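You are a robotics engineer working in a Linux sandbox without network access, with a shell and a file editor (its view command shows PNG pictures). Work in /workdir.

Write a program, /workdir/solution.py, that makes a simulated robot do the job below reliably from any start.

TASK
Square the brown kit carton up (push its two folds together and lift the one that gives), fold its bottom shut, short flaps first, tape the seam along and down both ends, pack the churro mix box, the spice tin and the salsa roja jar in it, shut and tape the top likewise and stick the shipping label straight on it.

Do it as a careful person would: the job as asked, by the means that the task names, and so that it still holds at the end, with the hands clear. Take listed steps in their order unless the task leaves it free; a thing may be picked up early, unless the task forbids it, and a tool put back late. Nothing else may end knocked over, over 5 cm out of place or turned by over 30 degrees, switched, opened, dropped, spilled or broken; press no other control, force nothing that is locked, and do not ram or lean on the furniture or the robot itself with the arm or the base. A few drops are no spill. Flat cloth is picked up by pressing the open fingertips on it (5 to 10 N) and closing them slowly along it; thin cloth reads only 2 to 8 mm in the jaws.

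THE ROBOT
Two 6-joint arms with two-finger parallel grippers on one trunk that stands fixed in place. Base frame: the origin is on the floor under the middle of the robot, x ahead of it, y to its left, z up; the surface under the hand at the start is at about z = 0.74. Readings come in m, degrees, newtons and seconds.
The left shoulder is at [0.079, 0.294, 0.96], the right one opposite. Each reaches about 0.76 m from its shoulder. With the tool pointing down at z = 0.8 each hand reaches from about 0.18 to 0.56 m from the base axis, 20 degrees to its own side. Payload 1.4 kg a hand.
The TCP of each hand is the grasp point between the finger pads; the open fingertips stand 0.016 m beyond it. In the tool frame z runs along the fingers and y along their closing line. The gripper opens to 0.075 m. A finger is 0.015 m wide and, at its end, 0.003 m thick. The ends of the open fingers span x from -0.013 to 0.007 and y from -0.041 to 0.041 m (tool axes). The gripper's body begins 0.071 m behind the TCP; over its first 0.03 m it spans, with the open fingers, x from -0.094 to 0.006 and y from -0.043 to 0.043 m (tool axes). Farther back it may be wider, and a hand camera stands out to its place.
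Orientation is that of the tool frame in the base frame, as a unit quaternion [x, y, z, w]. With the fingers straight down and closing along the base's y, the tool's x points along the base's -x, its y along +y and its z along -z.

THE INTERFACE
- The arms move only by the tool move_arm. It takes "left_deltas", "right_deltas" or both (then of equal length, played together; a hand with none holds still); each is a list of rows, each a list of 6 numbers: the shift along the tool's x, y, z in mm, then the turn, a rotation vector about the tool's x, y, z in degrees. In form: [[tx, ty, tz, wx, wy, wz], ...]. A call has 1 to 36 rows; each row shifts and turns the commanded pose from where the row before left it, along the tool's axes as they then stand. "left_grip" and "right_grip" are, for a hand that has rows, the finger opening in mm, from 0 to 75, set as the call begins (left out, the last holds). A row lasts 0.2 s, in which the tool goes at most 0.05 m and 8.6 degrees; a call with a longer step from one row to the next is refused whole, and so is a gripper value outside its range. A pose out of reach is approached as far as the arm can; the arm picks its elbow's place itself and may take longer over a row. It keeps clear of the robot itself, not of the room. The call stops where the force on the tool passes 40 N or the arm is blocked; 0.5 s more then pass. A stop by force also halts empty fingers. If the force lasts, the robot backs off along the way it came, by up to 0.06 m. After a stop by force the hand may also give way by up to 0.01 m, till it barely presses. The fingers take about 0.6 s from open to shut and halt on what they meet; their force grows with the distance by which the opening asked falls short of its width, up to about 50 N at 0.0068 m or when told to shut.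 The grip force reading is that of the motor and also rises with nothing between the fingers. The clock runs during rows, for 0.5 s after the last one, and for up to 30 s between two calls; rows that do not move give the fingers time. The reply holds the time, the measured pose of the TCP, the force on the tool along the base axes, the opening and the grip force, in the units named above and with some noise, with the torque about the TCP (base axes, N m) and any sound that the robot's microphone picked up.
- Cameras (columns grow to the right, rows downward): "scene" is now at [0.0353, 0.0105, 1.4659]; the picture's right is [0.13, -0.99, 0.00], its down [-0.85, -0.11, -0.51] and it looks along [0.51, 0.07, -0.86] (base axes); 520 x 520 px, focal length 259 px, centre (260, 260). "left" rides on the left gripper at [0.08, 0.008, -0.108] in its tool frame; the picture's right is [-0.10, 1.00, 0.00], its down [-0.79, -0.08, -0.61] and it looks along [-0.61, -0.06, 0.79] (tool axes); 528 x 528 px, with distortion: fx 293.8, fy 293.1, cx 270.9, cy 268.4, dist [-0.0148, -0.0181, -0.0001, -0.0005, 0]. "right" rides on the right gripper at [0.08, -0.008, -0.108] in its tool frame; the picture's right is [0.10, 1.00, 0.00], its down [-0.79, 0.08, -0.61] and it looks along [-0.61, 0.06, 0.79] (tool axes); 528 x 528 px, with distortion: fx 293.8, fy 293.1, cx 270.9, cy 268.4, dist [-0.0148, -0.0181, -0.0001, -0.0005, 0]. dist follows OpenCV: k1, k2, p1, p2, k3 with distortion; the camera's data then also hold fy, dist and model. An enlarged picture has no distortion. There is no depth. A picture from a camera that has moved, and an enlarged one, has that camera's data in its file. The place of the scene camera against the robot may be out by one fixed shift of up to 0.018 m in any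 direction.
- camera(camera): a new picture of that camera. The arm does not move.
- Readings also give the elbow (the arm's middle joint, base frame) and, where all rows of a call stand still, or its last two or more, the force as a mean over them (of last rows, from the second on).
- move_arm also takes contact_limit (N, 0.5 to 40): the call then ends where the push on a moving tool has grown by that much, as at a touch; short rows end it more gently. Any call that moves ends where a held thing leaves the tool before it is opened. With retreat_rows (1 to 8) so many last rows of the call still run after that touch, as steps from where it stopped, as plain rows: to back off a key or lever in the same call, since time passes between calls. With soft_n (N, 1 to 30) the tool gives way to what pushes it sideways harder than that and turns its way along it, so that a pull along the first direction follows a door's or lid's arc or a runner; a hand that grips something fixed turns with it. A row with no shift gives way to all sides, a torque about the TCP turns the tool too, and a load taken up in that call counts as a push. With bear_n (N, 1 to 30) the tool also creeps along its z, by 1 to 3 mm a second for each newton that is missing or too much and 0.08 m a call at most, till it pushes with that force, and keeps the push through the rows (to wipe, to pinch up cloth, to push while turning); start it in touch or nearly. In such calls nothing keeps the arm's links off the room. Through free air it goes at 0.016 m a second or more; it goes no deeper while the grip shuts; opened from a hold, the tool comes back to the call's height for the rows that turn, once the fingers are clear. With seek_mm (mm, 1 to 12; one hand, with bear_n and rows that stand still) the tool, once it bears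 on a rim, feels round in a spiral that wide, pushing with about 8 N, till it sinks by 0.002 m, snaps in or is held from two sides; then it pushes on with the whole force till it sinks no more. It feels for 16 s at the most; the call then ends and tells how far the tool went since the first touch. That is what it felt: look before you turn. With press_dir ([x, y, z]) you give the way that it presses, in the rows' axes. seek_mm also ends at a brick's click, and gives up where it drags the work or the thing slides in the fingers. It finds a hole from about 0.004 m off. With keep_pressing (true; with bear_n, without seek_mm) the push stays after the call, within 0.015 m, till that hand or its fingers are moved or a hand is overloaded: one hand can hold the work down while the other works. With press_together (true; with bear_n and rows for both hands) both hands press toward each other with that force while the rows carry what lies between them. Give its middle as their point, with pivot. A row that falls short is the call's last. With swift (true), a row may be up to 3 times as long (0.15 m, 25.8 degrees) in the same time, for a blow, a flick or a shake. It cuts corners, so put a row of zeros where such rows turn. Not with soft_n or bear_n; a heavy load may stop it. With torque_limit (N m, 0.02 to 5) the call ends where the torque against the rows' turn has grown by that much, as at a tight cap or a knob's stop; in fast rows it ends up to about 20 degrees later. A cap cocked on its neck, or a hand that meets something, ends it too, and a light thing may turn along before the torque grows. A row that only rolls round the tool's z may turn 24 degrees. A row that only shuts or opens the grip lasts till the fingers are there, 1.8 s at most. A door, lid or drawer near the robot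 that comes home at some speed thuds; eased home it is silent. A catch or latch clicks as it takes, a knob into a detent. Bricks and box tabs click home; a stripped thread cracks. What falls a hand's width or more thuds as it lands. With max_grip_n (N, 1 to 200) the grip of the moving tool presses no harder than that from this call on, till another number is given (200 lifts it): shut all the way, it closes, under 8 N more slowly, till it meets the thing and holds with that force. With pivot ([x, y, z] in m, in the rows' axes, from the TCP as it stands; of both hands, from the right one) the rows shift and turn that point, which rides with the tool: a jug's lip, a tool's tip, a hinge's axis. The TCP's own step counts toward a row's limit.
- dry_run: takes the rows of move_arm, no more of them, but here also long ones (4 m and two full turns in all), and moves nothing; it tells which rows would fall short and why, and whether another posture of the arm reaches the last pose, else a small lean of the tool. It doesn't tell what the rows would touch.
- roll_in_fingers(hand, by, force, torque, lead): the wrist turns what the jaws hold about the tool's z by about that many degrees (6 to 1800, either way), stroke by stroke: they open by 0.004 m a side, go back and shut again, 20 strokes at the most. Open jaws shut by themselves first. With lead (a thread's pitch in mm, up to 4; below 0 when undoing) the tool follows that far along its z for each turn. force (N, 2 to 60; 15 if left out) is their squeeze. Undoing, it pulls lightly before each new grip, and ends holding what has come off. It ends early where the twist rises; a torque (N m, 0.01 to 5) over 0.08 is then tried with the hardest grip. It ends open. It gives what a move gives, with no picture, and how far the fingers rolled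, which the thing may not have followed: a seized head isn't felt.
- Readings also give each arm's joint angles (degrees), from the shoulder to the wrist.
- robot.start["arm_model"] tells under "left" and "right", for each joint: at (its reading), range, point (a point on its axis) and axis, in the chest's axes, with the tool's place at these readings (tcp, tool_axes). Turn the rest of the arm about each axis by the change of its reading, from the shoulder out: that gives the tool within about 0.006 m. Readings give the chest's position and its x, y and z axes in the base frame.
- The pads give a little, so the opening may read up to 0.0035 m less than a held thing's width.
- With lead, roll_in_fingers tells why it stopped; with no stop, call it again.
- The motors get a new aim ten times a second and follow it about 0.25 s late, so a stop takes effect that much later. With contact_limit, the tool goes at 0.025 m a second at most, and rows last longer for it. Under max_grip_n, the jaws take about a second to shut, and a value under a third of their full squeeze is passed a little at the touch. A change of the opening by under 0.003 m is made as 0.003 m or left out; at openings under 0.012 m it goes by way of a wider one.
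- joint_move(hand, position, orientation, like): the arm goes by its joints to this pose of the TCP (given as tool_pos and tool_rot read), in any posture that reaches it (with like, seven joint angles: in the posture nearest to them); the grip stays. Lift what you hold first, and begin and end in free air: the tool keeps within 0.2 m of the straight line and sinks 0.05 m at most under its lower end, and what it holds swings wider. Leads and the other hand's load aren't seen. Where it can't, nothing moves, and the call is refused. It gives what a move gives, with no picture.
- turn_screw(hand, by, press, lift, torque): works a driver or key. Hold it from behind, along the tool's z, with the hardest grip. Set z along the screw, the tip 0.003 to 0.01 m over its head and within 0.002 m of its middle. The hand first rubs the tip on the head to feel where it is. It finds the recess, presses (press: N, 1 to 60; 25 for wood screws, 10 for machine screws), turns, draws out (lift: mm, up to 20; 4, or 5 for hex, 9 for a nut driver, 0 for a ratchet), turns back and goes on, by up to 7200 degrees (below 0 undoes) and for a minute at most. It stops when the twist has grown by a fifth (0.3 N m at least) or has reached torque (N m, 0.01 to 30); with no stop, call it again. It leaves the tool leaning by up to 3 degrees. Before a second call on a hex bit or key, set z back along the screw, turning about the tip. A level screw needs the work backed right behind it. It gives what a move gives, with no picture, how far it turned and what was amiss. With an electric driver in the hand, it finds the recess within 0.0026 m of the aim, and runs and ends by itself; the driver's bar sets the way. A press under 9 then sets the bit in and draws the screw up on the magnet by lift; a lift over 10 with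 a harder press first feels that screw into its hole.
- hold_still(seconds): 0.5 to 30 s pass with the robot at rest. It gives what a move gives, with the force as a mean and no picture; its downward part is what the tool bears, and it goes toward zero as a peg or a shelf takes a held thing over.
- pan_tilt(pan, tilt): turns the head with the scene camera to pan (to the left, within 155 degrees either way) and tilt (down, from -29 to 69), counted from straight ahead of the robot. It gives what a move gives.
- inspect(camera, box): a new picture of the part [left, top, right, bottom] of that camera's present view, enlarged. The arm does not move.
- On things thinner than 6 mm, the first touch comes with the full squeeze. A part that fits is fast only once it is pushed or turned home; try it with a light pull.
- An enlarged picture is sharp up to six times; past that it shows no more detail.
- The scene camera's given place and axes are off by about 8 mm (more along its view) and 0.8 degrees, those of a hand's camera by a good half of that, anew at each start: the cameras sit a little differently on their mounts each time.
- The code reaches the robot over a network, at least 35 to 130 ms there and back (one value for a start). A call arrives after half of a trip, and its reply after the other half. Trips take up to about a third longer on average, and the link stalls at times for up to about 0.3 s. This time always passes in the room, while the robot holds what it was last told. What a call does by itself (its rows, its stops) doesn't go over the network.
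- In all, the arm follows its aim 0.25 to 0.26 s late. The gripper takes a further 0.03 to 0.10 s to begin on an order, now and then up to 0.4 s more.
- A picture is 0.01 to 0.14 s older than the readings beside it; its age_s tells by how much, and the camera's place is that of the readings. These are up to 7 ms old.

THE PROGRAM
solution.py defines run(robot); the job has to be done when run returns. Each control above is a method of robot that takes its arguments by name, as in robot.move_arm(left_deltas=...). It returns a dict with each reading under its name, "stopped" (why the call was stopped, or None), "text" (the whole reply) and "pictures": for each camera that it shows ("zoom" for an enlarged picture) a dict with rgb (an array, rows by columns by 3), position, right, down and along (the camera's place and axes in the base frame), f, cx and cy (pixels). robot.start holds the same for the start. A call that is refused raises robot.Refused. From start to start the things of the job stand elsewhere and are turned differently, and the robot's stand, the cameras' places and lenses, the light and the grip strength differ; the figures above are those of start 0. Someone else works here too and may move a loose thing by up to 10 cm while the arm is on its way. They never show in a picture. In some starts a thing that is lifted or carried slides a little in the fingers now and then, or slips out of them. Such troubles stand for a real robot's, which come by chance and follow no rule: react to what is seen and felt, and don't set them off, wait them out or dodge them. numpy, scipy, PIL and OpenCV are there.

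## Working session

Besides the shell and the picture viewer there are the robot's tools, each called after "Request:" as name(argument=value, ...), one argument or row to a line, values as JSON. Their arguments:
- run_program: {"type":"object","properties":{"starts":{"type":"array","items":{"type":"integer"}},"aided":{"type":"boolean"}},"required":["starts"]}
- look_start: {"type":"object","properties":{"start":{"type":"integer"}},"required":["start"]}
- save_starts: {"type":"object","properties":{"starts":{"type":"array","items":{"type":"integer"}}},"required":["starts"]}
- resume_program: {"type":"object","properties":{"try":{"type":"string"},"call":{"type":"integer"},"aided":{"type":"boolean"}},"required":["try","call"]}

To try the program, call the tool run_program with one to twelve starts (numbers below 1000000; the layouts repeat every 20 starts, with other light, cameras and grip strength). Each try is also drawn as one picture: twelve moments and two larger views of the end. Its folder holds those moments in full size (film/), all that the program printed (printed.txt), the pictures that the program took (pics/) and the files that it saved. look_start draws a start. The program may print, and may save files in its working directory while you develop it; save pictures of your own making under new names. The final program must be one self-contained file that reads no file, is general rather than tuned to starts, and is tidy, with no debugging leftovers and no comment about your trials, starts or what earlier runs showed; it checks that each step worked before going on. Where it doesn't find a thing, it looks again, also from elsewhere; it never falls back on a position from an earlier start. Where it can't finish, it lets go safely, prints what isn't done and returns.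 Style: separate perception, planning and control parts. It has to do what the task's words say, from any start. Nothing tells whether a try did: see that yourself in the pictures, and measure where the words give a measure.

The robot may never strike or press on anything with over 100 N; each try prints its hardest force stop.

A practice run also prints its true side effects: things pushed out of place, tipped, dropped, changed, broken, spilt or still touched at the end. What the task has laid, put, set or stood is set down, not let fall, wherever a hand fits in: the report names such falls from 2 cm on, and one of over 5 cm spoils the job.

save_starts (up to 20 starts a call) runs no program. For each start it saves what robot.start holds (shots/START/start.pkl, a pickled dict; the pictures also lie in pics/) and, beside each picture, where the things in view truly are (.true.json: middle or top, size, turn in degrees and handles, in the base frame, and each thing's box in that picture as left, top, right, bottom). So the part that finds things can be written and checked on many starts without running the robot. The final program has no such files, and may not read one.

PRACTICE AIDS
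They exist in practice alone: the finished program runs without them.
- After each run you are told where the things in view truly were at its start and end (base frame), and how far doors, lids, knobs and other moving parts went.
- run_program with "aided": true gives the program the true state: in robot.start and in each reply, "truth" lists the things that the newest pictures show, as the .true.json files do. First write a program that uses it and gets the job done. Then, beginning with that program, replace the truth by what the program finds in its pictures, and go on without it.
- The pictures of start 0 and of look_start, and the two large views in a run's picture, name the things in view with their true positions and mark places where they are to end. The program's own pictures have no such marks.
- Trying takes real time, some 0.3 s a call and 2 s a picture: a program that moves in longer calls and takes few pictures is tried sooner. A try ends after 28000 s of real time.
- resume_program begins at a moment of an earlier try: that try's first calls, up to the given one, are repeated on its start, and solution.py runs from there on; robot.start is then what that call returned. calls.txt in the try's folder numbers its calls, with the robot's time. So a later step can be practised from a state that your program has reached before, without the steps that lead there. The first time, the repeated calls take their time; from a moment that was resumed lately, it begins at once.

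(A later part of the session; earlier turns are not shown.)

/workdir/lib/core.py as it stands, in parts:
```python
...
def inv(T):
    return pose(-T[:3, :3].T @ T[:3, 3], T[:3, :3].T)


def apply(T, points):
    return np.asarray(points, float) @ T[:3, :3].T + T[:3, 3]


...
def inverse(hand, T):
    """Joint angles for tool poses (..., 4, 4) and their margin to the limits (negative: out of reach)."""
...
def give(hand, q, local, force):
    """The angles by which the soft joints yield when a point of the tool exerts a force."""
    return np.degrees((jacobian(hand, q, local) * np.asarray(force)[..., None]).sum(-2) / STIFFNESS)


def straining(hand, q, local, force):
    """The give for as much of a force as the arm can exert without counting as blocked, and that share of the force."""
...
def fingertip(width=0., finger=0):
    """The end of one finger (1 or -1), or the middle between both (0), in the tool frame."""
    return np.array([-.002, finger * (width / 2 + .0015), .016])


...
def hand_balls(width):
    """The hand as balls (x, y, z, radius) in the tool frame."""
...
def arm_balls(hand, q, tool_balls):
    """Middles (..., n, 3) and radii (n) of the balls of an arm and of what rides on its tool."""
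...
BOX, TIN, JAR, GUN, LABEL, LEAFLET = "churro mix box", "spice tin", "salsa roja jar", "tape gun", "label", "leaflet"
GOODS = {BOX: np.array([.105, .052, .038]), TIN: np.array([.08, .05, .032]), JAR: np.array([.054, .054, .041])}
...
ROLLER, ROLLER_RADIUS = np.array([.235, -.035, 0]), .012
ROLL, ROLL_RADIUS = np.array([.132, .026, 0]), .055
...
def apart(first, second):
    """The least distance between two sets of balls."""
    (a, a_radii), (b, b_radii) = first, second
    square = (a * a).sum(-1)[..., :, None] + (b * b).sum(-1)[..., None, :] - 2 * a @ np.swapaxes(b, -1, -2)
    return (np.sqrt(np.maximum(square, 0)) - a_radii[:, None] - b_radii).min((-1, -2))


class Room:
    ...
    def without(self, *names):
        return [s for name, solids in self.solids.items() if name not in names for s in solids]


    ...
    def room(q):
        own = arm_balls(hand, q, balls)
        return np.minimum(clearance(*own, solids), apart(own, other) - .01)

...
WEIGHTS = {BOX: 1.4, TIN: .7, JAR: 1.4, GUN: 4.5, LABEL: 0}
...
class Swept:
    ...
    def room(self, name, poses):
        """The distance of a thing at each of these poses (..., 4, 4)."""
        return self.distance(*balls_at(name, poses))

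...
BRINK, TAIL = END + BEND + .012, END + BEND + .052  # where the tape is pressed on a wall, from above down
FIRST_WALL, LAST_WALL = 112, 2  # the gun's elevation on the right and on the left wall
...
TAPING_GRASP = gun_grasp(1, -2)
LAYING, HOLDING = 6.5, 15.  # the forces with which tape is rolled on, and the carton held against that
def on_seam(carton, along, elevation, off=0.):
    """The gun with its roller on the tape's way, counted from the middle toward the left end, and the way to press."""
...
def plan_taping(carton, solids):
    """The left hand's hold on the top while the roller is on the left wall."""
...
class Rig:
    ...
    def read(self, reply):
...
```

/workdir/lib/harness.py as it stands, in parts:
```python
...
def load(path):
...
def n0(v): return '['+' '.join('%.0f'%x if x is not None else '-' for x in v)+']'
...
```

```bash
cd /workdir; for s in 7 12 18; do echo == $s; grep -E "bear|FAIL|sight|heard|crowded|stopped" runs/055_start$s/log.txt | cut -c1-170 | head -52 | tail -42; done
```

```text
== 7
[166 315s] sight [] 0  at [170 -2 -39] true [166 -11 -32] box[10 -0 -1] F [-0 -2 -0] e [9 -4 7]
[168 318s] bear [-185 112 2] -3  at [126 3 -44] true [129 -4 -38] box[10 -0 -1] F [-2 -1 0] e [6 -5 9]
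[170 320s] bear [-185 112] 2 RIP at [126 1 -46] true [129 -5 -39] box[10 -1 -1] F [-6 -1 0] e [8 -5 9]
[171 321s] bear [-145 112 6] 1 RIP at [126 -1 -12] true [127 -10 -6] box[10 -2 -1] F [-5 -2 2] e [9 -5 9]
[173 324s] bear [-98 100 2] 7  at [97 -7 16] true [92 -13 15] box[10 -1 -1] F [-0 1 -2] e [6 -5 16]
[175 327s] bear [-98 100] 2 RIP at [99 -1 16] true [94 -8 15] box[10 -1 -1] F [-0 1 -7] e [6 -6 18]
[176 328s] bear [-60 95 6] -0 RIP at [66 1 16] true [63 -6 16] box[10 -1 -1] F [-1 -0 -6] e [5 -6 18]
[177 329s] bear [-20 92 6] -0 RIP at [20 1 16] true [17 -7 15] box[10 -1 -1] F [-0 -1 -6] e [5 -6 18]
[180 336s] bear [18 68 6] -1 RIP at [-19 1 16] true [-23 -7 17] box[10 -1 -1] F [-1 -0 -7] e [1 -6 16]
[181 338s] bear [55 40 6] 0 RIP at [-53 0 16] true [-61 -9 16] box[10 -1 -1] F [-1 -0 -6] e [-3 -6 13]
[182 340s] bear [92 2 6] -2 RIP at [-96 2 16] true [-104 -8 12] box[10 -1 -1] F [-0 -0 -7] e [-8 -6 5]
[188 352s] bear [145 2 2] -6  at [-126 -3 -8] true [-142 -13 -15] box[10 -1 -1] F [5 1 -0] e [-1 -6 5]
[190 354s] bear [145 2] 1  at [-126 -6 -1] true [-140 -15 -8] box[10 -1 -1] F [7 1 -1] e [-2 -6 5]
[191 356s] bear [185 2 6] -0  at [-126 -7 -42] true [-140 -15 -50] box[10 -1 -1] F [7 1 -1] e [-2 -6 5]
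[194 359s] bear [145 2 2] -18  at [-127 3 -7] true [-160 -6 -15] box[10 -1 -1] F [6 1 -1] e [15 -7 5]
[196 361s] bear [145 2] 1  at [-126 -7 1] true [-156 -16 -8] box[10 -1 -1] F [7 1 -1] e [13 -6 5]
[197 362s] bear [185 2 7] 3  at [-125 -9 -40] true [-153 -17 -49] box[10 -1 -1] F [7 2 -1] e [11 -6 5]
[198]  text: heard: snap
[200 366s] bear [145 2 2] -17  at [-127 -10 -6] true [-172 -19 -15] box[10 -1 -1] F [6 1 -1] e [27 -8 5]
[202 368s] bear [145 2] 2  at [-126 -22 1] true [-167 -30 -7] box[10 -1 -1] F [7 2 -1] e [24 -7 5]
[203 369s] bear [185 2 7] 3  at [-125 -22 -40] true [-162 -32 -46] box[10 -1 -1] F [7 2 -1] e [21 -7 5]
[206 372s] bear [145 2 2] -19  at [-127 15 -7] true [-185 7 -17] box[10 -1 -1] F [7 1 -0] e [39 -9 5]
[208 375s] bear [145 2] 0  at [-126 6 2] true [-180 -1 -6] box[10 -1 -1] F [7 1 -1] e [38 -8 5]
[209 376s] bear [185 2 6] -1  at [-126 5 -40] true [-180 -3 -49] box[10 -1 -1] F [8 2 -1] e [39 -8 5]
[209 376s] FAIL seal/tape/lay/roll the tape does not take
[212]  crowded ['let_go', 'back_off'] ['row 4: the arm would meet the other arm']
[213]  crowded ['let_go', 'back_off'] ['row 4: the arm would meet the other arm']
[214]  crowded ['let_go', 'back_off'] ['row 4: the arm would meet the other arm']
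[215]  crowded ['let_go', 'back_off'] ['row 4: the arm would meet the other arm']
[216]  crowded ['let_go', 'back_off'] ['row 4: the arm would meet the other arm']
[217]  crowded ['let_go', 'back_off'] ['row 4: the arm would meet the other arm']
[219]  crowded ['let_go', 'back_off'] ['row 1: the arm would meet the other arm']
[220]  crowded ['let_go', 'back_off'] ['row 1: the arm would meet the other arm']
[221]  crowded ['let_go', 'back_off'] ['row 1: the arm would meet the other arm']
[222]  crowded ['let_go', 'back_off'] ['row 1: the arm would meet the other arm']
[223]  crowded ['let_go', 'back_off'] ['row 1: the arm would meet the other arm']
[224]  crowded ['let_go', 'back_off'] ['row 1: the arm would meet the other arm']
== 12
[197 358s] bear [-20 92 6] -0 RIP at [18 -3 16] true [16 -14 16] box[10 2 0] F [-1 2 -8] e [7 0 3]
[200 365s] bear [18 68 6] -0 RIP at [-25 -1 16] true [-26 -11 17] box[8 2 0] F [-0 2 -7] e [6 -0 4]
[201 367s] bear [55 40 6] 2 RIP at [-49 0 16] true [-52 -12 14] box[8 2 0] F [-1 -1 -6] e [6 -0 6]
[202 369s] bear [92 2 6] 1 RIP at [-94 4 16] true [-96 -9 14] box[8 2 0] F [-1 -0 -6] e [6 -0 7]
[208 381s] bear [145 2 2] -6  at [-126 -1 -7] true [-138 -14 -14] box[8 2 0] F [4 1 -0] e [12 -0 7]
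[210 383s] bear [145 2] 10  at [-125 -13 -0] true [-129 -25 -7] box[8 0 -1] F [5 1 -1] e [2 -1 7]
[211 384s] bear [185 2 6] 2  at [-126 -7 -37] true [-126 -21 -44] box[8 0 -1] F [7 1 -1] e [1 -1 7]
[214 387s] bear [145 2 2] -15  at [-127 0 -6] true [-142 -14 -13] box[8 0 -1] F [6 1 -1] e [15 -3 7]
[216 389s] bear [145 2] 4  at [-125 -9 1] true [-135 -20 -6] box[8 0 -1] F [7 1 -1] e [11 -3 7]
[217 390s] bear [185 2 7] 6  at [-125 -13 -41] true [-129 -25 -48] box[8 0 -1] F [7 2 -1] e [5 -3 7]
[220 394s] bear [145 2 2] -16  at [-127 -11 -8] true [-147 -23 -16] box[8 0 -1] F [6 1 -0] e [20 -5 7]
[222 396s] bear [145 2] 5  at [-125 -22 2] true [-140 -32 -6] box[8 0 -1] F [6 1 -1] e [15 -6 7]
[223 397s] bear [185 2 7] 6  at [-125 -25 -40] true [-133 -35 -48] box[8 0 -1] F [7 2 -1] e [10 -6 7]
[226 400s] bear [145 2 2] -19  at [-127 13 -7] true [-155 6 -16] box[8 0 -1] F [7 1 -1] e [27 -9 7]
[228 402s] bear [145 2] 2  at [-126 5 -1] true [-150 -1 -9] box[8 0 -1] F [7 1 -1] e [25 -9 7]
[229 403s] bear [185 2 6] 1  at [-126 3 -40] true [-149 -4 -48] box[8 0 -1] F [7 2 -1] e [24 -9 7]
[229 403s] FAIL seal/tape/lay/roll the tape does not take
[232]  text: heard: snap
[236]  crowded ['let_go', 'back_off'] ['row 1: the arm would meet the other arm']
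[237]  crowded ['let_go', 'back_off'] ['row 1: the arm would meet the other arm']
[238]  crowded ['let_go', 'back_off'] ['row 1: the arm would meet the other arm']
[239]  crowded ['let_go', 'back_off'] ['row 1: the arm would meet the other arm']
[240]  crowded ['let_go', 'back_off'] ['row 1: the arm would meet the other arm']
[241]  crowded ['let_go', 'back_off'] ['row 1: the arm would meet the other arm']
[245]  crowded ['let_go', 'back_off'] ['row 2: the arm would meet the other arm']
[246]  crowded ['let_go', 'back_off'] ['row 2: the arm would meet the other arm']
[247]  crowded ['let_go', 'back_off'] ['row 2: the arm would meet the other arm']
[248]  crowded ['let_go', 'back_off'] ['row 2: the arm would meet the other arm']
[249]  crowded ['let_go', 'back_off'] ['row 2: the arm would meet the other arm']
[250]  crowded ['let_go', 'back_off'] ['row 2: the arm would meet the other arm']
[252]  crowded ['let_go', 'back_off'] ['row 1: the arm would meet the other arm']
[253]  crowded ['let_go', 'back_off'] ['row 1: the arm would meet the other arm']
[254]  crowded ['let_go', 'back_off'] ['row 1: the arm would meet the other arm']
[255]  crowded ['let_go', 'back_off'] ['row 1: the arm would meet the other arm']
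[256]  crowded ['let_go', 'back_off'] ['row 1: the arm would meet the other arm']
[257]  crowded ['let_go', 'back_off'] ['row 1: the arm would meet the other arm']
[265]  crowded ['let_go', 'back_off'] ['row 1: the arm would meet the other arm']
[266]  crowded ['let_go', 'back_off'] ['row 1: the arm would meet the other arm']
[267]  crowded ['let_go', 'back_off'] ['row 1: the arm would meet the other arm']
[268]  crowded ['let_go', 'back_off'] ['row 1: the arm would meet the other arm']
[269]  crowded ['let_go', 'back_off'] ['row 1: the arm would meet the other arm']
[270]  crowded ['let_go', 'back_off'] ['row 1: the arm would meet the other arm']
== 18
[197 368s] sight [] 0  at [169 5 -36] true [178 5 -38] box[8 7 -0] F [-0 -3 0] e [7 3 11]
[199 370s] bear [-185 112 2] 10  at [125 1 -52] true [128 -1 -47] box[8 7 -0] F [-1 -2 1] e [17 6 5]
[201 372s] bear [-185 112 2] 1  at [126 2 -45] true [126 0 -42] box[8 6 -0] F [-2 -1 -0] e [18 6 5]
[203 374s] bear [-185 112] 3 RIP at [125 1 -46] true [127 -2 -41] box[8 6 -0] F [-6 -1 0] e [20 6 5]
[204 375s] bear [-145 112 6] -0 RIP at [126 -2 -11] true [125 -5 -6] box[7 4 -0] F [-6 -1 1] e [20 6 5]
[206 378s] bear [-98 100 2] 3 RIP at [99 -4 16] true [92 -6 18] box[7 6 -0] F [-0 1 -3] e [19 5 10]
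[208 381s] bear [-98 100] 2  at [100 -2 15] true [93 -2 18] box[7 6 -0] F [-0 1 -7] e [19 5 12]
[209 382s] bear [-60 95 6] 0 RIP at [67 1 16] true [62 1 18] box[7 6 -0] F [-1 -0 -6] e [18 5 13]
[210 383s] bear [-20 92 6] -0 RIP at [20 1 16] true [16 -0 19] box[7 6 -0] F [-1 -1 -6] e [18 5 13]
[213 390s] bear [18 68 6] 2 RIP at [-19 -0 16] true [-24 1 17] box[7 6 -0] F [-1 -0 -6] e [14 5 16]
[214 392s] bear [55 40 6] 1 RIP at [-54 1 16] true [-63 4 15] box[7 6 -0] F [-1 -1 -6] e [10 5 17]
[215 394s] bear [92 2 6] -2 RIP at [-95 2 16] true [-107 7 12] box[7 6 -0] F [-1 -0 -7] e [2 5 13]
[221 407s] bear [145 2 2] -6  at [-126 0 -7] true [-145 6 -15] box[7 6 -0] F [4 1 -0] e [8 5 12]
[223 409s] bear [145 2] 3  at [-125 -6 -1] true [-144 -1 -8] box[7 6 -0] F [7 1 -1] e [6 5 12]
[224 410s] bear [185 2 6] 2  at [-125 -6 -43] true [-139 -0 -50] box[7 6 -0] F [7 1 -1] e [4 5 12]
[227 413s] bear [145 2 2] -16  at [-127 4 -6] true [-157 11 -14] box[7 6 -0] F [6 1 -1] e [18 4 12]
[229 415s] bear [145 2] 2  at [-126 -5 -1] true [-154 1 -9] box[7 6 -0] F [7 1 -1] e [17 5 12]
[230 417s] bear [185 2 7] 3  at [-125 -8 -41] true [-150 0 -47] box[7 6 -0] F [7 1 -1] e [14 5 12]
[235 420s] bear [145 2 2] -15  at [-127 -9 -7] true [-166 -4 -15] box[7 6 -0] F [6 1 -0] e [28 3 13]
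[239 422s] bear [145 2] 3  at [-125 -19 2] true [-163 -12 -5] box[7 6 -0] F [7 1 -1] e [26 4 12]
[240 423s] bear [185 2 7] 4  at [-125 -21 -40] true [-159 -13 -47] box[7 6 -0] F [7 1 -1] e [22 4 12]
[241]  text: heard: snap
[243 427s] bear [145 2 2] -17  at [-127 16 -6] true [-177 23 -14] box[7 6 -0] F [6 1 -1] e [38 2 13]
[245 429s] bear [145 2] 0  at [-126 6 2] true [-173 14 -6] box[7 6 -0] F [7 1 -1] e [37 3 12]
[246 430s] bear [185 2 6] -0  at [-126 6 -41] true [-175 14 -47] box[7 6 -0] F [7 1 -1] e [38 3 12]
[246 430s] FAIL seal/tape/lay/roll the tape does not take
[249]  crowded ['let_go', 'back_off'] ['row 4: the arm would meet the other arm']
[250]  crowded ['let_go', 'back_off'] ['row 4: the arm would meet the other arm']
[251]  crowded ['let_go', 'back_off'] ['row 4: the arm would meet the other arm']
[252]  crowded ['let_go', 'back_off'] ['row 4: the arm would meet the other arm']
[253]  crowded ['let_go', 'back_off'] ['row 4: the arm would meet the other arm']
[254]  crowded ['let_go', 'back_off'] ['row 4: the arm would meet the other arm']
[256]  crowded ['let_go', 'back_off'] ['row 1: the arm would meet the other arm']
[257]  crowded ['let_go', 'back_off'] ['row 1: the arm would meet the other arm']
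[258]  crowded ['let_go', 'back_off'] ['row 1: the arm would meet the other arm']
[259]  crowded ['let_go', 'back_off'] ['row 1: the arm would meet the other arm']
[260]  crowded ['let_go', 'back_off'] ['row 1: the arm would meet the other arm']
[261]  crowded ['let_go', 'back_off'] ['row 1: the arm would meet the other arm']
```

```bash
cd /workdir; sed -n '/^LAYING/,$p' src/54_carton.py | head -120; grep -n "TAPE_WAY" -B14 src/54_carton.py | head -50
```

```text
LAYING, HOLDING = 6.5, 15.  # the forces with which tape is rolled on, and the carton held against that


def on_seam(carton, along, elevation, off=0.):
    """The gun with its roller on the tape's way, counted from the middle toward the left end, and the way to press."""
    past = abs(along) - END
    angle = 90 * np.clip(past / BEND, 0, 1)
    normal = -np.sign(along) * sin(angle) * X + cos(angle) * Z
    touch = np.array([-np.clip(along, -END, END), 0, BOARD - max(past - BEND, 0)])
    roller = apply(carton.lid, touch + (ROLLER_RADIUS + off) * normal)
    return gun_pose(roller, -carton.lid[:3, 0], elevation), -carton.lid[:3, :3] @ normal


def plan_taping(carton, solids):
    """The left hand's hold on the top while the roller is on the left wall."""
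    steps = [on_seam(carton, *step) for step in ((END + BEND, LAST_WALL, .02), *TAPE_WAY[-1])]
    q = inverse(RIGHT, np.array([gun @ TAPING_GRASP for gun, _ in steps]))[0]
    pressing = q + straining(RIGHT, q, apply(inv(TAPING_GRASP), ROLLER), (LAYING + 1) * steps[-1][1])[0]
    bare = hand_balls(gripped_width(GUN))
    bodies = arm_balls(RIGHT, q, np.vstack([bare, thing_balls(GUN, inv(TAPING_GRASP))])), arm_balls(RIGHT, np.vstack([q, pressing]), bare)
    axes = attitudes(cone(-Z, (0, 12, 20, 30, 40)))
    spots = np.array(list(itertools.product((-.03, 0, .03), (-.04, 0, .04), [BOARD])))
    holds = np.concatenate([at_tips(axes[:, None], apply(carton.lid, [spot])) for spot in spots])
    merits = touching(LEFT, approached(holds, .03 * Z), [sheets(carton.but(short=90, long=90).faces())], solids)
    holds, spots, merits = holds[merits > 0], spots.repeat(len(axes), 0)[merits > 0], merits[merits > 0]
    if not len(holds):
        return None, -9
    commanded, share = strained(LEFT, holds[:, 0], -HOLDING * Z)
    rooms = [apart(arm_balls(LEFT, left, hand_balls(0)), (middles.reshape(-1, 3), np.tile(radii, len(middles))))
             for left, (middles, radii) in zip((inverse(LEFT, holds[:, 0])[0], commanded), bodies)]
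    merits = np.minimum(merits, np.minimum(rooms[0], rooms[1] + STRAINED_SLACK) / .03 - .4)
    dislikes = 2 * (1 + holds[:, 0, 2, 2]) + 2 * spots[:, 0] + .06 + 2 * np.abs(spots[:, 1]) + 3 * (1 - share)
    return pick(holds[:, 0], merits, dislikes)


def tapability(carton, solids):
    """Positive where both arms can shut and tape the carton, even if it turns a little meanwhile."""
    cartons = [carton.but(place=carton.place + [0, 0, yaw]) for yaw in (-3, 3)]
    guns = [on_seam(turned, *step)[0] for turned in cartons for step in (*sum(TAPE_WAY, []), *CUTTING)]
    return min((inverse(RIGHT, guns @ TAPING_GRASP)[1].min() - 4) / 10, plan_taping(cartons[1], solids)[1] + .35,
               plan_long_flaps(carton, solids)[1])
387-    pushes = {hand: ploughs(carton, hand, strokes[hand][None, :count, :3, :3])[1][0] for hand in HANDS}
388-    return (poses[LEFT][0], strokes, pushes, poses[LEFT][-4:]), score
389-
390-
391-def gun_pose(roller, way, elevation):
392-    """The upright gun with its roller at a point; at elevation 0 the handle leads along the way."""
393-    u = -(way * cos(elevation) + Z * sin(elevation))
394-    v = Z * cos(elevation) - way * sin(elevation)
395-    return placed(np.c_[u, v, np.cross(u, v)], ROLLER, roller)
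396-
397-
398-BEND = np.pi / 2 * ROLLER_RADIUS  # the roller's way round an edge
399-BRINK, TAIL = END + BEND + .012, END + BEND + .052  # where the tape is pressed on a wall, from above down
400-FIRST_WALL, LAST_WALL = 112, 2  # the gun's elevation on the right and on the left wall
401:TAPE_WAY = [[(-TAIL, FIRST_WALL), (-BRINK, FIRST_WALL)], [(-END + .016, 100), (-.06, 95), (-.02, 92)],
--
406-
407-
408-def on_seam(carton, along, elevation, off=0.):
409-    """The gun with its roller on the tape's way, counted from the middle toward the left end, and the way to press."""
410-    past = abs(along) - END
411-    angle = 90 * np.clip(past / BEND, 0, 1)
412-    normal = -np.sign(along) * sin(angle) * X + cos(angle) * Z
413-    touch = np.array([-np.clip(along, -END, END), 0, BOARD - max(past - BEND, 0)])
414-    roller = apply(carton.lid, touch + (ROLLER_RADIUS + off) * normal)
415-    return gun_pose(roller, -carton.lid[:3, 0], elevation), -carton.lid[:3, :3] @ normal
416-
417-
418-def plan_taping(carton, solids):
419-    """The left hand's hold on the top while the roller is on the left wall."""
420:    steps = [on_seam(carton, *step) for step in ((END + BEND, LAST_WALL, .02), *TAPE_WAY[-1])]
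--
429-    holds, spots, merits = holds[merits > 0], spots.repeat(len(axes), 0)[merits > 0], merits[merits > 0]
430-    if not len(holds):
431-        return None, -9
432-    commanded, share = strained(LEFT, holds[:, 0], -HOLDING * Z)
433-    rooms = [apart(arm_balls(LEFT, left, hand_balls(0)), (middles.reshape(-1, 3), np.tile(radii, len(middles))))
434-             for left, (middles, radii) in zip((inverse(LEFT, holds[:, 0])[0], commanded), bodies)]
435-    merits = np.minimum(merits, np.minimum(rooms[0], rooms[1] + STRAINED_SLACK) / .03 - .4)
436-    dislikes = 2 * (1 + holds[:, 0, 2, 2]) + 2 * spots[:, 0] + .06 + 2 * np.abs(spots[:, 1]) + 3 * (1 - share)
437-    return pick(holds[:, 0], merits, dislikes)
438-
439-
440-def tapability(carton, solids):
441-    """Positive where both arms can shut and tape the carton, even if it turns a little meanwhile."""
442-    cartons = [carton.but(place=carton.place + [0, 0, yaw]) for yaw in (-3, 3)]
443:    guns = [on_seam(turned, *step)[0] for turned in cartons for step in (*sum(TAPE_WAY, []), *CUTTING)]
```

```bash
cd /workdir; ./tt 055 7 181 218 | cut -c1-200; ls runs/055_start7 | grep -v view_ | head -20; sed -n 186,192p runs/055_start7/calls.txt | cut -c1-400; grep "text:" runs/055_start7/log.txt | head
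```

```text
181 wrapd/bear R lag[2 0 -0] F[1 -0 3] w22 | [355 -153 866] -86 91 c87 [90 91 90 91] heard: rip 
182 wrapd/bear R lag[-2 2 2] F[4 -2 3] w22 | [355 -153 866] -86 91 c87 [90 91 90 91] heard: rip 
183 tape/glide R lag[2 -0 4] F[9 -3 -2] w22 | [355 -153 866] -86 91 c87 [90 91 90 91]  
184 tape/travel/grip L lag[1 2 0] F[0 1 0] w0 | [355 -153 866] -86 91 c87 [90 91 90 91]  
185 seal/tape/travel L lag[0 1 2] F[-7 -4 -3] w0 | [355 -153 866] -86 91 c87 [90 91 90 91]  
186 seal/tape L lag[-1 -1 -0] F[2 1 10] w0 | [355 -153 866] -86 91 c87 [90 91 90 91]  
187 tape/glide L lag[-1 -1 -0] F[0 -0 10] w0 R lag[-0 -3 1] F[-5 2 -6] w22 | [355 -153 866] -86 91 c87 [90 91 90 91]  
188 wrapd/bear L lag[-1 -1 -0] F[1 -0 10] w0 R lag[-6 -3 1] F[-2 1 -5] w22 | [355 -153 866] -86 91 c87 [90 91 90 91]  
189 land/glide L lag[-1 -1 -1] F[1 -0 11] w0 R lag[-18 7 3] F[2 -1 -4] w22 | [355 -153 866] -86 91 c87 [90 91 90 91]  
190 wrapd/bear L lag[-1 -1 -1] F[0 -0 10] w0 R lag[1 -6 8] F[-5 2 -5] w22 | [355 -153 866] -86 91 c87 [90 91 90 91]  
191 wrapd/bear L lag[-1 -1 -0] F[1 0 10] w0 R lag[-0 -7 6] F[5 -3 -0] w22 | [355 -153 866] -86 91 c87 [90 91 90 91]  
192 roll/glide L lag[-1 -1 -0] F[2 0 10] w0 R lag[-32 10 5] F[8 -3 0] w22 | [355 -153 866] -86 91 c87 [90 91 90 91]  
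193 roll/glide L lag[-1 -1 -1] F[0 0 11] w0 R lag[-30 10 2] F[-3 1 -5] w22 | [355 -153 866] -86 91 c87 [90 91 90 91]  
194 wrapd/bear L lag[-1 -1 -1] F[0 1 9] w0 R lag[-18 4 1] F[-9 3 -8] w22 | [355 -153 866] -86 91 c87 [90 91 90 91]  
195 land/glide L lag[-1 -1 -0] F[3 -1 10] w0 R lag[-29 9 6] F[9 -4 -2] w22 | [355 -153 866] -86 91 c87 [90 91 90 91]  
196 wrapd/bear L lag[-1 -1 -1] F[1 -0 9] w0 R lag[1 -7 10] F[-4 1 -3] w22 | [355 -153 866] -86 91 c87 [90 91 90 91]  
197 wrapd/bear L lag[-1 -1 -0] F[1 -0 10] w0 R lag[3 -10 8] F[1 -1 -3] w22 | [355 -153 866] -86 91 c87 [90 91 90 91]  
198 roll/glide L lag[-1 -1 -1] F[1 -1 9] w0 R lag[-31 9 6] F[-5 3 -5] w22 | [355 -153 866] -86 91 c87 [90 91 90 91] heard: snap 
199 roll/glide L lag[-1 -1 -0] F[1 1 9] w0 R lag[-28 12 1] F[-9 3 -7] w22 | [355 -153 866] -86 91 c87 [90 91 90 91]  
200 wrapd/bear L lag[-1 -1 -1] F[-1 -0 9] w0 R lag[-17 4 2] F[-3 0 -5] w22 | [355 -153 866] -86 91 c87 [90 91 90 91]  
201 land/glide L lag[-1 -1 -1] F[0 1 10] w0 R lag[-27 9 7] F[1 1 -6] w22 | [355 -153 866] -86 91 c87 [90 91 90 91]  
202 wrapd/bear L lag[-1 -1 -1] F[-0 -1 10] w0 R lag[2 -9 9] F[-8 3 -6] w22 | [355 -153 866] -86 91 c87 [90 91 90 91]  
203 wrapd/bear L lag[-1 -1 -1] F[0 0 10] w0 R lag[4 -10 9] F[3 -2 -2] w22 | [355 -153 866] -86 91 c87 [90 91 90 91]  
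204 roll/glide L lag[-1 -1 -0] F[1 -1 10] w0 R lag[-31 9 8] F[-3 1 -5] w22 | [355 -153 866] -86 91 c87 [90 91 90 91]  
205 roll/glide L lag[-1 -1 -1] F[1 -1 10] w0 R lag[-31 8 2] F[2 -0 -6] w22 | [355 -153 866] -86 91 c87 [90 91 90 91]  
206 wrapd/bear L lag[-1 -1 -1] F[-1 -0 10] w0 R lag[-19 3 1] F[2 -0 -6] w22 | [355 -153 866] -86 91 c87 [90 91 90 91]  
207 land/glide L lag[-1 -1 -1] F[1 -0 10] w0 R lag[-32 6 9] F[-4 1 -5] w22 | [355 -153 866] -86 91 c87 [90 91 90 91]  
208 wrapd/bear L lag[-1 -1 -1] F[0 0 10] w0 R lag[0 -8 10] F[6 -2 -2] w22 | [355 -153 866] -86 91 c87 [90 91 90 91]  
209 wrapd/bear L lag[-1 -1 -1] F[-0 0 11] w0 R lag[-1 -8 9] F[5 -3 -4] w22 | [355 -153 866] -86 91 c87 [90 91 90 91]  
210 let_go/back_off L lag[12 9 24] F[-2 -1 -3] w0 R lag[-33 -10 10] F[6 -2 -2] w22 | [355 -153 866] -86 91 c87 [90 91 90 91]  
211 let_go/back_off L lag[6 7 33] F[-6 -3 -3] w0 R lag[-29 -13 6] F[-8 3 -7] w22 | [355 -153 866] -86 91 c87 [90 91 90 91]  
218 let_go/back_off R lag[-23 -15 -3] F[11 -3 -4] w22 | [355 -153 866] -86 91 c87 [90 91 90 91]  
calls.txt
ck_0.pkl
ck_1.pkl
ck_2.pkl
film
film.png
log.txt
pics
printed.txt
solution.py
trace.txt
186 350.1 s move_arm
187 351.4 s move_arm
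188 352.2 s move_arm
189 353.1 s move_arm
190 354.2 s move_arm
191 355.5 s move_arm
192 356.5 s move_arm
[198]  text: heard: snap
[241]  text: the right forearm leant on something, up to 7 N
```

```bash
cd /workdir; cat src/10_arm.py; sed -n 1,110p src/50_room.py
```

```text
# ======================================================================================
# The arms: kinematics and shape
# ======================================================================================

HANDS = LEFT, RIGHT = "left", "right"
SIDE = {LEFT: 1, RIGHT: -1}
OTHER = {LEFT: RIGHT, RIGHT: LEFT}
LIMITS = np.array([[-148, 173], [-88, 118], [2, 175], [-88, 88], [2, 178], [-118, 118.]])
STIFFNESS = np.array([80, 80, 80, 10, 10, 10.])  # of the joints, N m / rad
UPPER_ARM, FOREARM, FOREARM_RISE, WRIST, HAND, HAND_OFFSET = .264, .245, .06, .074, .1663, .044
OPEN = .075


def chain(hand, q):
    """Tool pose, joint places and joint axes for joint angles of shape (..., 6)."""
    s = SIDE[hand]
    q1, q2, q3, q4, q5, q6 = np.moveaxis(np.radians(q), -1, 0)[..., None]
    out = np.cos(q1) * X - s * np.sin(q1) * Y
    across = np.cos(q1) * Y + s * np.sin(q1) * X
    base = np.array([.06, .3 * s, .96]) + 0 * out
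    shoulder = base + .02 * out
    elbow = shoulder + UPPER_ARM * (np.sin(q2) * out + np.cos(q2) * Z)
    c, d = np.sin(q2 + q3), -np.cos(q2 + q3)
    cuff = elbow + FOREARM * (c * out - d * Z) + FOREARM_RISE * (d * out + c * Z)
    c, d = np.sin(q2 + q3 + q4), -np.cos(q2 + q3 + q4)
    ahead, under = c * out - d * Z, -d * out - c * Z
    wrist = cuff + WRIST * ahead
    z = ahead * np.sin(q5) - s * across * np.cos(q5)
    x = under * np.cos(q6) - s * np.cross(z, under) * np.sin(q6)
    T = np.zeros(out.shape[:-1] + (4, 4))
    T[..., :3, :] = np.stack([x, np.cross(z, x), z, wrist + HAND * z + HAND_OFFSET * x], -1)
    T[..., 3, 3] = 1
    places = np.stack([base, shoulder, elbow, cuff, wrist, wrist], -2)
    axes = np.stack([-s * Z + 0 * out, across, across, across, -s * under, -s * z], -2)
    return T, places, axes


def forward(hand, q):
    return chain(hand, q)[0]


def inverse(hand, T):
    """Joint angles for tool poses (..., 4, 4) and their margin to the limits (negative: out of reach)."""
    s = SIDE[hand]
    T = np.asarray(T)
    x, z = T[..., :3, 0], T[..., :3, 2]
    w = T[..., :3, 3] - HAND * z - HAND_OFFSET * x - [.06, .3 * s, .96]
    out = unit(w * [1, 1, 0])
    across = np.cross(Z, out)
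    pitch = np.arctan2(-z[..., 2], (z * out).sum(-1))
    pitch = np.where(pitch < -1.75, pitch + 2 * np.pi, pitch)
    r = (w * out).sum(-1) - .02 - WRIST * np.cos(pitch)
    h = w[..., 2] + WRIST * np.sin(pitch)
    a, b, d = UPPER_ARM, np.hypot(FOREARM, FOREARM_RISE), np.hypot(r, h)
    bend = np.arccos(np.clip((d * d - a * a - b * b) / (2 * a * b), -1, 1))
    q2 = np.arctan2(r, h) - np.arctan2(b * np.sin(bend), a + b * np.cos(bend))
    q3 = bend + np.arctan2(FOREARM_RISE, FOREARM)
    under = -np.sin(pitch)[..., None] * out - np.cos(pitch)[..., None] * Z
    q = np.degrees(np.stack([
        -s * np.arctan2(out[..., 1], out[..., 0]), q2, q3, pitch - q2 - q3 + np.pi / 2,
        np.pi / 2 + s * np.arcsin(np.clip((z * across).sum(-1), -1, 1)),
        -s * np.arctan2((x * np.cross(z, under)).sum(-1), (x * under).sum(-1))], -1))
    margin = np.minimum(q - LIMITS[:, 0], LIMITS[:, 1] - q).min(-1)
    return q, np.minimum(margin, np.degrees(bend) - 12 - 1000 * np.maximum(d - a - b, 0))


def reaching(hand, T):
    """The joint angles for a pose that is in reach or nearly so."""
    q = np.clip(inverse(hand, T)[0], *LIMITS.T)
    if (np.array(gap(forward(hand, q), T)) > [.025, 12]).any():
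        raise Failure(f"a pose is out of the {hand} arm's reach")
    return q


def jacobian(hand, q, local):
    """How a point of the tool moves with the joints (..., 3, 6), per radian."""
    T, places, axes = chain(hand, q)
    return np.swapaxes(np.cross(axes, apply_all(T, local)[..., None, :] - places), -1, -2)


def give(hand, q, local, force):
    """The angles by which the soft joints yield when a point of the tool exerts a force."""
    return np.degrees((jacobian(hand, q, local) * np.asarray(force)[..., None]).sum(-2) / STIFFNESS)


def straining(hand, q, local, force):
    """The give for as much of a force as the arm can exert without counting as blocked, and that share of the force."""
    yielding = give(hand, q, local, force)
    A, B = forward(hand, q), forward(hand, q + yielding)
    distance = np.linalg.norm(A[..., :3, 3] - B[..., :3, 3], axis=-1)
    angle = np.degrees(np.arccos(np.clip(((A * B)[..., :3, :3].sum((-1, -2)) - 1) / 2, -1, 1)))
    excess = np.max([distance / .135, angle / 24, (distance - .0027 * np.linalg.norm(force, axis=-1)) / .07], 0)
    share = 1 / np.maximum(excess, 1)
    return share[..., None] * yielding, share


def compliance(hand, q, local):
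    """How far a point of the tool gives way to a force (3 x 3, m / N)."""
    J = jacobian(hand, q, local)
    return J / STIFFNESS @ J.T


def fingertip(width=0., finger=0):
    """The end of one finger (1 or -1), or the middle between both (0), in the tool frame."""
    return np.array([-.002, finger * (width / 2 + .0015), .016])


def finger_edges(width):
    """Points along the edges of both fingers, in the tool frame."""
    return np.array([(x, f * (width / 2 + y), .016 - back) for back in np.arange(0, .066, .002) for f in (-1, 1)
                     for x in (.005, -.008 - 1.3 * back) for y in (0, .003 + .3 * back)])


def hand_balls(width):
    """The hand as balls (x, y, z, radius) in the tool frame."""
    slices = [(.013, .003, (.002, -.005)), (.002, .005, (0, -.01, -.021)),
              (-.012, .007, (-.002, -.014, -.026, -.037)), (-.028, .0105, (-.005, -.022, -.039, -.055)),
              (-.048, .015, (-.01, -.033, -.056, -.079))]
    balls = [(x, f * (width / 2 + r - .001), z, r) for z, r, xs in slices for x in xs for f in (-1, 1)]
    balls += [(x, y, -.085, .021) for x in (-.075, -.044, -.013) for y in (-.024, .024)]
    balls += [(x, 0, -.064, .016) for x in (-.078, -.044, -.01)] + [(-.044, 0, z, .035) for z in (-.12, -.145, -.17)]
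    return np.array(balls + [(.08, 0, -.115, .019)] + [(x, 0, -.12, .011) for x in (.01, .031, .052)])


def arm_balls(hand, q, tool_balls):
    """Middles (..., n, 3) and radii (n) of the balls of an arm and of what rides on its tool."""
    T, places, axes = chain(hand, q)
    riding = np.einsum("...ij,nj->...ni", T[..., :3, :3], tool_balls[:, :3]) + T[..., None, :3, 3]
    links = [(1, t) for t in (0, .25, .5, .75)] + [(2, t) for t in (0, .2, .4, .6, .8)] + [(3, 0), (3, .5)]
    fixed = np.stack([places[..., k, :] * (1 - t) + places[..., k + 1, :] * t for k, t in links], -2)
    motor = np.stack([places[..., 4, :] + SIDE[hand] * out * axes[..., 4, :] for out in (.04, .072)], -2)
    return np.concatenate([riding, fixed, motor], -2), np.r_[tool_balls[:, 3], [.05] * 9, .042, .04, .038, .038]


# ======================================================================================
# Planning: clearance and routes
# ======================================================================================

NO_BALLS = np.zeros((0, 4))
PEDESTAL = [(pose([0, 0, .9]), np.array([.06, .06, .6])), (pose([.03, .01, 1.5]), np.array([.09, .12, .09]))]


class Aim:
    """A tool pose, with the force that a point of the tool is to exert there."""

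    def __init__(self, T, force=(0, 0, 0), at=fingertip()):
        self.T, self.force, self.at = T, np.array(force, float), at

    def toward(self, other, t):
        return Aim(between(self.T, other.T, t), self.force * (1 - t) + other.force * t, other.at)


def solid(T, size, middle=(0, 0, 0)):
    """An obstacle: a pose and half sizes."""
    return T @ pose(middle), np.asarray(size) / 2


def sheets(faces):
    """Obstacles for boards with these faces."""
    solids = []
    for a, b, c, d in faces:
        axes = frame(np.cross(b - a, d - a), b - a)
        solids.append(solid(pose((a + c) / 2, axes), [np.linalg.norm(b - a), np.linalg.norm(d - a), BOARD]))
    return solids


UNKNOWN = [solid(pose([.7, -.1, TABLE]), [1.1, 2.2, .16]), solid(pose([.9, -.2, TABLE]), [.5, 1., .62])]


def leaflet_solids(place):
    foot = planar(*place, TABLE) @ pose([0, 0, 0], rot(X, -LEAFLET_LEAN))
    return [solid(foot, [LEAFLET_SIZE[0], .06, LEAFLET_SIZE[1]], [0, .03, LEAFLET_SIZE[1] / 2])]


def thing_solids(name, T):
    if name == GUN:
        return [solid(T, [.12, .022, .034]), solid(T, [.1, .1, .058], ROLL), solid(T, [.075, .06, .058], [.21, -.02, 0]),
                solid(T, [.07, .05, .01], [.06, .02, -.024])]
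    if name == LABEL:
        return [solid(T, LABEL_SIZE + [0, 0, .004])]
    return [solid(T, GOODS[name])]


def thing_balls(name, T):
    """A thing as balls, in the frame in which it has the pose T."""
    if name == GUN:
        balls = [(x, 0, 0, .017) for x in (-.045, -.015, .015, .045)]
        balls += [(*(ROLL + .03 * heading(a)), .028) for a in range(0, 360, 45)]
        balls += [(*(p + z * Z), .012) for p in (ROLLER, (.215, -.01, 0), (.195, -.02, 0)) for z in (-.017, 0, .017)]
    else:
        size = LABEL_SIZE + .004 if name == LABEL else GOODS[name]
        radius = size.min() / 2
        balls = [(*((size / 2 - radius) * [x, y, 0]), radius) for x in (-1, 0, 1) for y in (-1, 0, 1)]
    balls = np.array(balls)
    return np.c_[apply(T, balls[:, :3]), balls[:, 3]]


def clearance(middles, radii, solids):
    """The least distance between balls (..., n, 3) and obstacles."""
    least = np.full(middles.shape[:-2], 1.)
    for T, half in solids:
        over = np.abs((middles - T[:3, 3]) @ T[:3, :3]) - half
        distance = np.sqrt((np.maximum(over, 0) ** 2).sum(-1)) + np.minimum(over.max(-1), 0)
        least = np.minimum(least, (distance - radii).min(-1))
    return least


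def apart(first, second):
    """The least distance between two sets of balls."""
    (a, a_radii), (b, b_radii) = first, second
    square = (a * a).sum(-1)[..., :, None] + (b * b).sum(-1)[..., None, :] - 2 * a @ np.swapaxes(b, -1, -2)
    return (np.sqrt(np.maximum(square, 0)) - a_radii[:, None] - b_radii).min((-1, -2))


class Room:
    """The obstacles by name."""

    def __init__(self):
        self.solids = {"table": [solid(pose([.7, -.1, TABLE - .058]), [1.1, 2.2, .1])], "robot": PEDESTAL}

    def without(self, *names):
        return [s for name, solids in self.solids.items() if name not in names for s in solids]


def ease(hand, poses, balls, solids):
    """For tool poses (..., 4, 4): the joints' margin and the clearance of the arm."""
    q, margin = inverse(hand, poses)
    clear = np.full(margin.shape, -1.)
    if (margin > 0).any():
        clear[margin > 0] = clearance(*arm_balls(hand, q[margin > 0], balls), solids)
    return margin, clear


def merit(hand, strokes, balls, solids, enough=.02):
    """For strokes (n, steps, 4, 4): positive where all steps are in reach and clear, 1 where they amply are."""
    strokes = np.asarray(strokes)
    result = np.minimum((inverse(hand, strokes)[1].min(-1) - 3) / 12, 1)
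    for part in np.array_split(np.flatnonzero(result > 0), 1 + len(result) * strokes.shape[1] // 2000):
        if len(part):
            result[part] = np.minimum(result[part], ease(hand, strokes[part], balls, solids)[1].min(-1) / enough)
    return result
```

```bash
cd /workdir; cat > /tmp/a1.py <<'E'
import sys,glob,pickle,re
sys.path.insert(0,'lib')
from harness import *
for s in (0,2,3,4,7,12,14,15,17,18,19):
    d=f'runs/055_start{s}'
    job,_,_=pickle.load(open(d+'/ck_2.pkl','rb'))
    log=open(d+'/log.txt').read().splitlines()
    lands=[(int(re.match(r'\[(\d+)',l).group(1)),l) for l in log if 'bear [145 2 2]' in l]
    last=-99
    for n,l in lands:
        if n-last<30: last=n;continue
        last=n
        vs=sorted(int(p[-7:-4]) for p in glob.glob(d+'/view_*.pkl'));k=max(v for v in vs if v<n)
        st=pickle.load(open(f'{d}/view_{k:03d}.pkl','rb'))[3];c=st[0]
        hold,score=plan_taping(c,job.room.without('carton',GUN,*GOODS))
        ql=inverse(LEFT,hold)[0];qlc=ql+straining(LEFT,ql,fingertip(),-HOLDING*Z)[0]
        g,push=on_seam(c,BRINK,LAST_WALL);qr=inverse(RIGHT,g@TAPING_GRASP)[0]
        out=[]
        for f in (0,2.5,6.5):
            qrc=qr+straining(RIGHT,qr,apply(inv(TAPING_GRASP),ROLLER),f*push+1e-9)[0]+give(RIGHT,qr,apply(inv(TAPING_GRASP),ROLL),WEIGHTS[GUN]*Z)
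            B=arm_balls(RIGHT,qrc-job.rig.calibration.offsets[RIGHT],hand_balls(.022))
            out+=[apart(arm_balls(LEFT,q-job.rig.calibration.offsets[LEFT],hand_balls(0)),B)*1e3 for q in (qlc,ql)]
        nxt=[x for x in log if x.startswith(f'[{n+2} ') or x.startswith(f'[{n+3} ')]
        print(s,n,n0(c.place*[1e3,1e3,1]),'%.2f'%score,n0(apply(inv(c.lid),apply(hold,fingertip()))*1e3),n0(hold[:3,2]*100),n0(hold[:3,0]*100),'cmd/act',n0(out),'RIP' if any('RIP' in x for x in nxt+[l]) else '---')
E
python /tmp/a1.py
```

```text
0 177 [419 -160 -90] 0.56 [-30 -0 4] [44 -24 -87] [-79 -56 -24] cmd/act [23 38 23 44 23 51] ---
2 198 [432 -155 -87] 0.48 [-30 -40 4] [2 -50 -87] [85 46 -25] cmd/act [25 46 23 50 21 49] RIP
3 154 [423 -159 -84] 0.08 [-30 -40 4] [44 -24 -87] [-79 -56 -24] cmd/act [9 25 16 32 23 42] RIP
4 189 [434 -155 -88] 0.55 [-30 -40 4] [26 -43 -87] [-97 -9 -25] cmd/act [19 34 26 41 32 51] RIP
4 264 [431 -156 -88] 0.45 [-30 -40 4] [2 -50 -87] [85 46 -25] cmd/act [26 42 24 49 22 49] RIP
4 470 [425 -146 -87] 0.88 [-30 -40 4] [20 -4 -98] [-59 -80 -10] cmd/act [29 39 33 46 30 50] RIP
7 188 [421 -147 -85] 0.30 [-30 -40 4] [12 -32 -94] [93 37 -0] cmd/act [16 32 15 39 14 40] ---
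12 208 [422 -149 -85] 0.29 [-30 -40 4] [12 -32 -94] [93 37 -0] cmd/act [16 32 16 39 14 40] ---
14 348 [426 -148 -87] 0.49 [-30 -40 4] [2 -50 -87] [85 46 -25] cmd/act [25 40 30 46 28 55] RIP
14 613 [426 -151 -85] 0.80 [-30 -40 4] [31 -15 -94] [-79 -59 -16] cmd/act [34 45 36 52 35 55] RIP
15 192 [430 -155 -90] 0.63 [-30 0 4] [44 -24 -87] [-79 -56 -24] cmd/act [23 37 23 43 22 52] RIP
15 401 [424 -145 -84] 0.78 [-30 -40 4] [31 -15 -94] [-79 -59 -16] cmd/act [32 43 38 50 37 55] RIP
17 174 [419 -155 -88] 0.43 [-30 -40 4] [2 -50 -87] [85 46 -25] cmd/act [27 41 25 48 23 50] RIP
17 392 [426 -149 -86] 0.80 [-30 -40 4] [31 -15 -94] [-79 -59 -16] cmd/act [36 47 37 54 36 56] RIP
17 473 [426 -148 -86] 0.83 [-30 0 4] [12 -32 -94] [63 76 -17] cmd/act [27 37 28 44 26 47] RIP
17 553 [426 -169 -89] 0.78 [-30 -40 4] [12 -32 -94] [-93 -37 0] cmd/act [33 49 36 56 34 58] RIP
17 630 [427 -172 -89] 0.79 [-30 -40 4] [12 -32 -94] [-93 -37 0] cmd/act [30 46 35 53 33 56] RIP
18 221 [412 -154 -86] 0.18 [-30 -40 4] [12 -32 -94] [93 37 -0] cmd/act [9 22 11 28 10 36] ---
19 176 [426 -155 -89] 0.60 [-30 -40 4] [26 -43 -87] [-97 -9 -25] cmd/act [24 39 31 46 34 50] RIP
```

```bash
cd /workdir; cat runs/054_start7/log.txt | cut -c1-260 | head -40; ls dev | tr '\n' ' '
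```

```text
[4 6s] right hand would fall short: row 1, 2 (row 1: joint 4 at its end (1 is at the shoulder); short by 0.117 m and 46.0 degrees; another posture of the arm reaches the last pose)
[5 6s] right hand would fall short: row 32, 33, 34, 35 (row 32: the arm would meet the other arm; short by 0.004 m and 0.0 degrees; no clear posture reaches the last pose from here; it does with the tool turned by [9.0, 9.0, 8.0] degrees about the base axes)
[6 6s] every row is in reach
[92 37s] 0.0024573185013071173 clock: 36.6
left_tool_pos: [0.356, -0.0807, 0.9798]
left_tool_rot: [0.884, 0.34, 0.096, 0.306]
left_contact_force: [1.7, -2.4, 0.0]
left_moment: [0.02, 0.01, 0.01]
left_gripper_width: 0.0595
left_grasp_force: 0.1
left_joint angles: [58.8, 16.1, 0.0, 97.0, 29.8, 94.3, -80.6]
left_elbow: [0.108, 0.22, 1.2139]
right_tool_pos: [0.4414, -0.1805, 1.0003]
right_tool_rot: [-0.614, 0.642, -0.14, 0.437]
right_contact_force: [1.2, -1.1, 1.9]
right_moment: [-0.04, 0.06, 0.06]
right_gripper_width: 0.0
right_grasp_force: 38.1
right_joint angles: [21.6, -11.4, 0.0, 129.4, 7.4, 86.5, -64.0]
right_elbow: [0.0301, -0.3121, 1.2189]
right joints allow a turn about the tool's z of: [190.0, -50.0]
chest position: [-0.0, 0.0, 0.9599]
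chest axes: [[1.0, 0.0, 0.0], [0.0, 1.0, 0.0], [0.0, 0.0, 1.0]]
[92 37s] {'stopped': None, 'clock': 36.6, 'left_tool_pos': [0.356, -0.0807, 0.9798], 'left_tool_rot': [0.884, 0.34, 0.096, 0.306], 'left_contact_force': [1.7, -2.4, 0.0], 'left_moment': [0.02, 0.01, 0.01], 'left_gripper_width': 0.0595, 'left_grasp_force': 0.1,
[92 37s] lag [-0.001  0.     0.001] [-0.001 -0.     0.003]
[93 39s] lag after [ 0.001 -0.001 -0.   ] [-0.001 -0.     0.003]
[93 39s] end
ba.py ba2.py ba3.py c1.py c2.py c3.py c4.py c5.py e1.py e2.py e3.py e4.py e5.py e6.py e7.py e8.py full.py k0.py k1.py lay.py lay2.py layouts.pkl leaf.pkl m1.py m10.py m2.py m3.py m5.py m6.py m7.py m8.py m9.py p1.py p2.py p3.py p4.py p5.py p6.py p7.py pin.py pins.pkl s1.py t1.py t2.py t3.py t4.py tape.py v1.py v2.py vb.py vp.py vt.py vw.py x1.py x2.py x3.py x4.py x5.py x5b.py x6.py x7.py x8.py y1.py y2.py y3.py y4.py z1.py z2.py z3.py z4.py 
```

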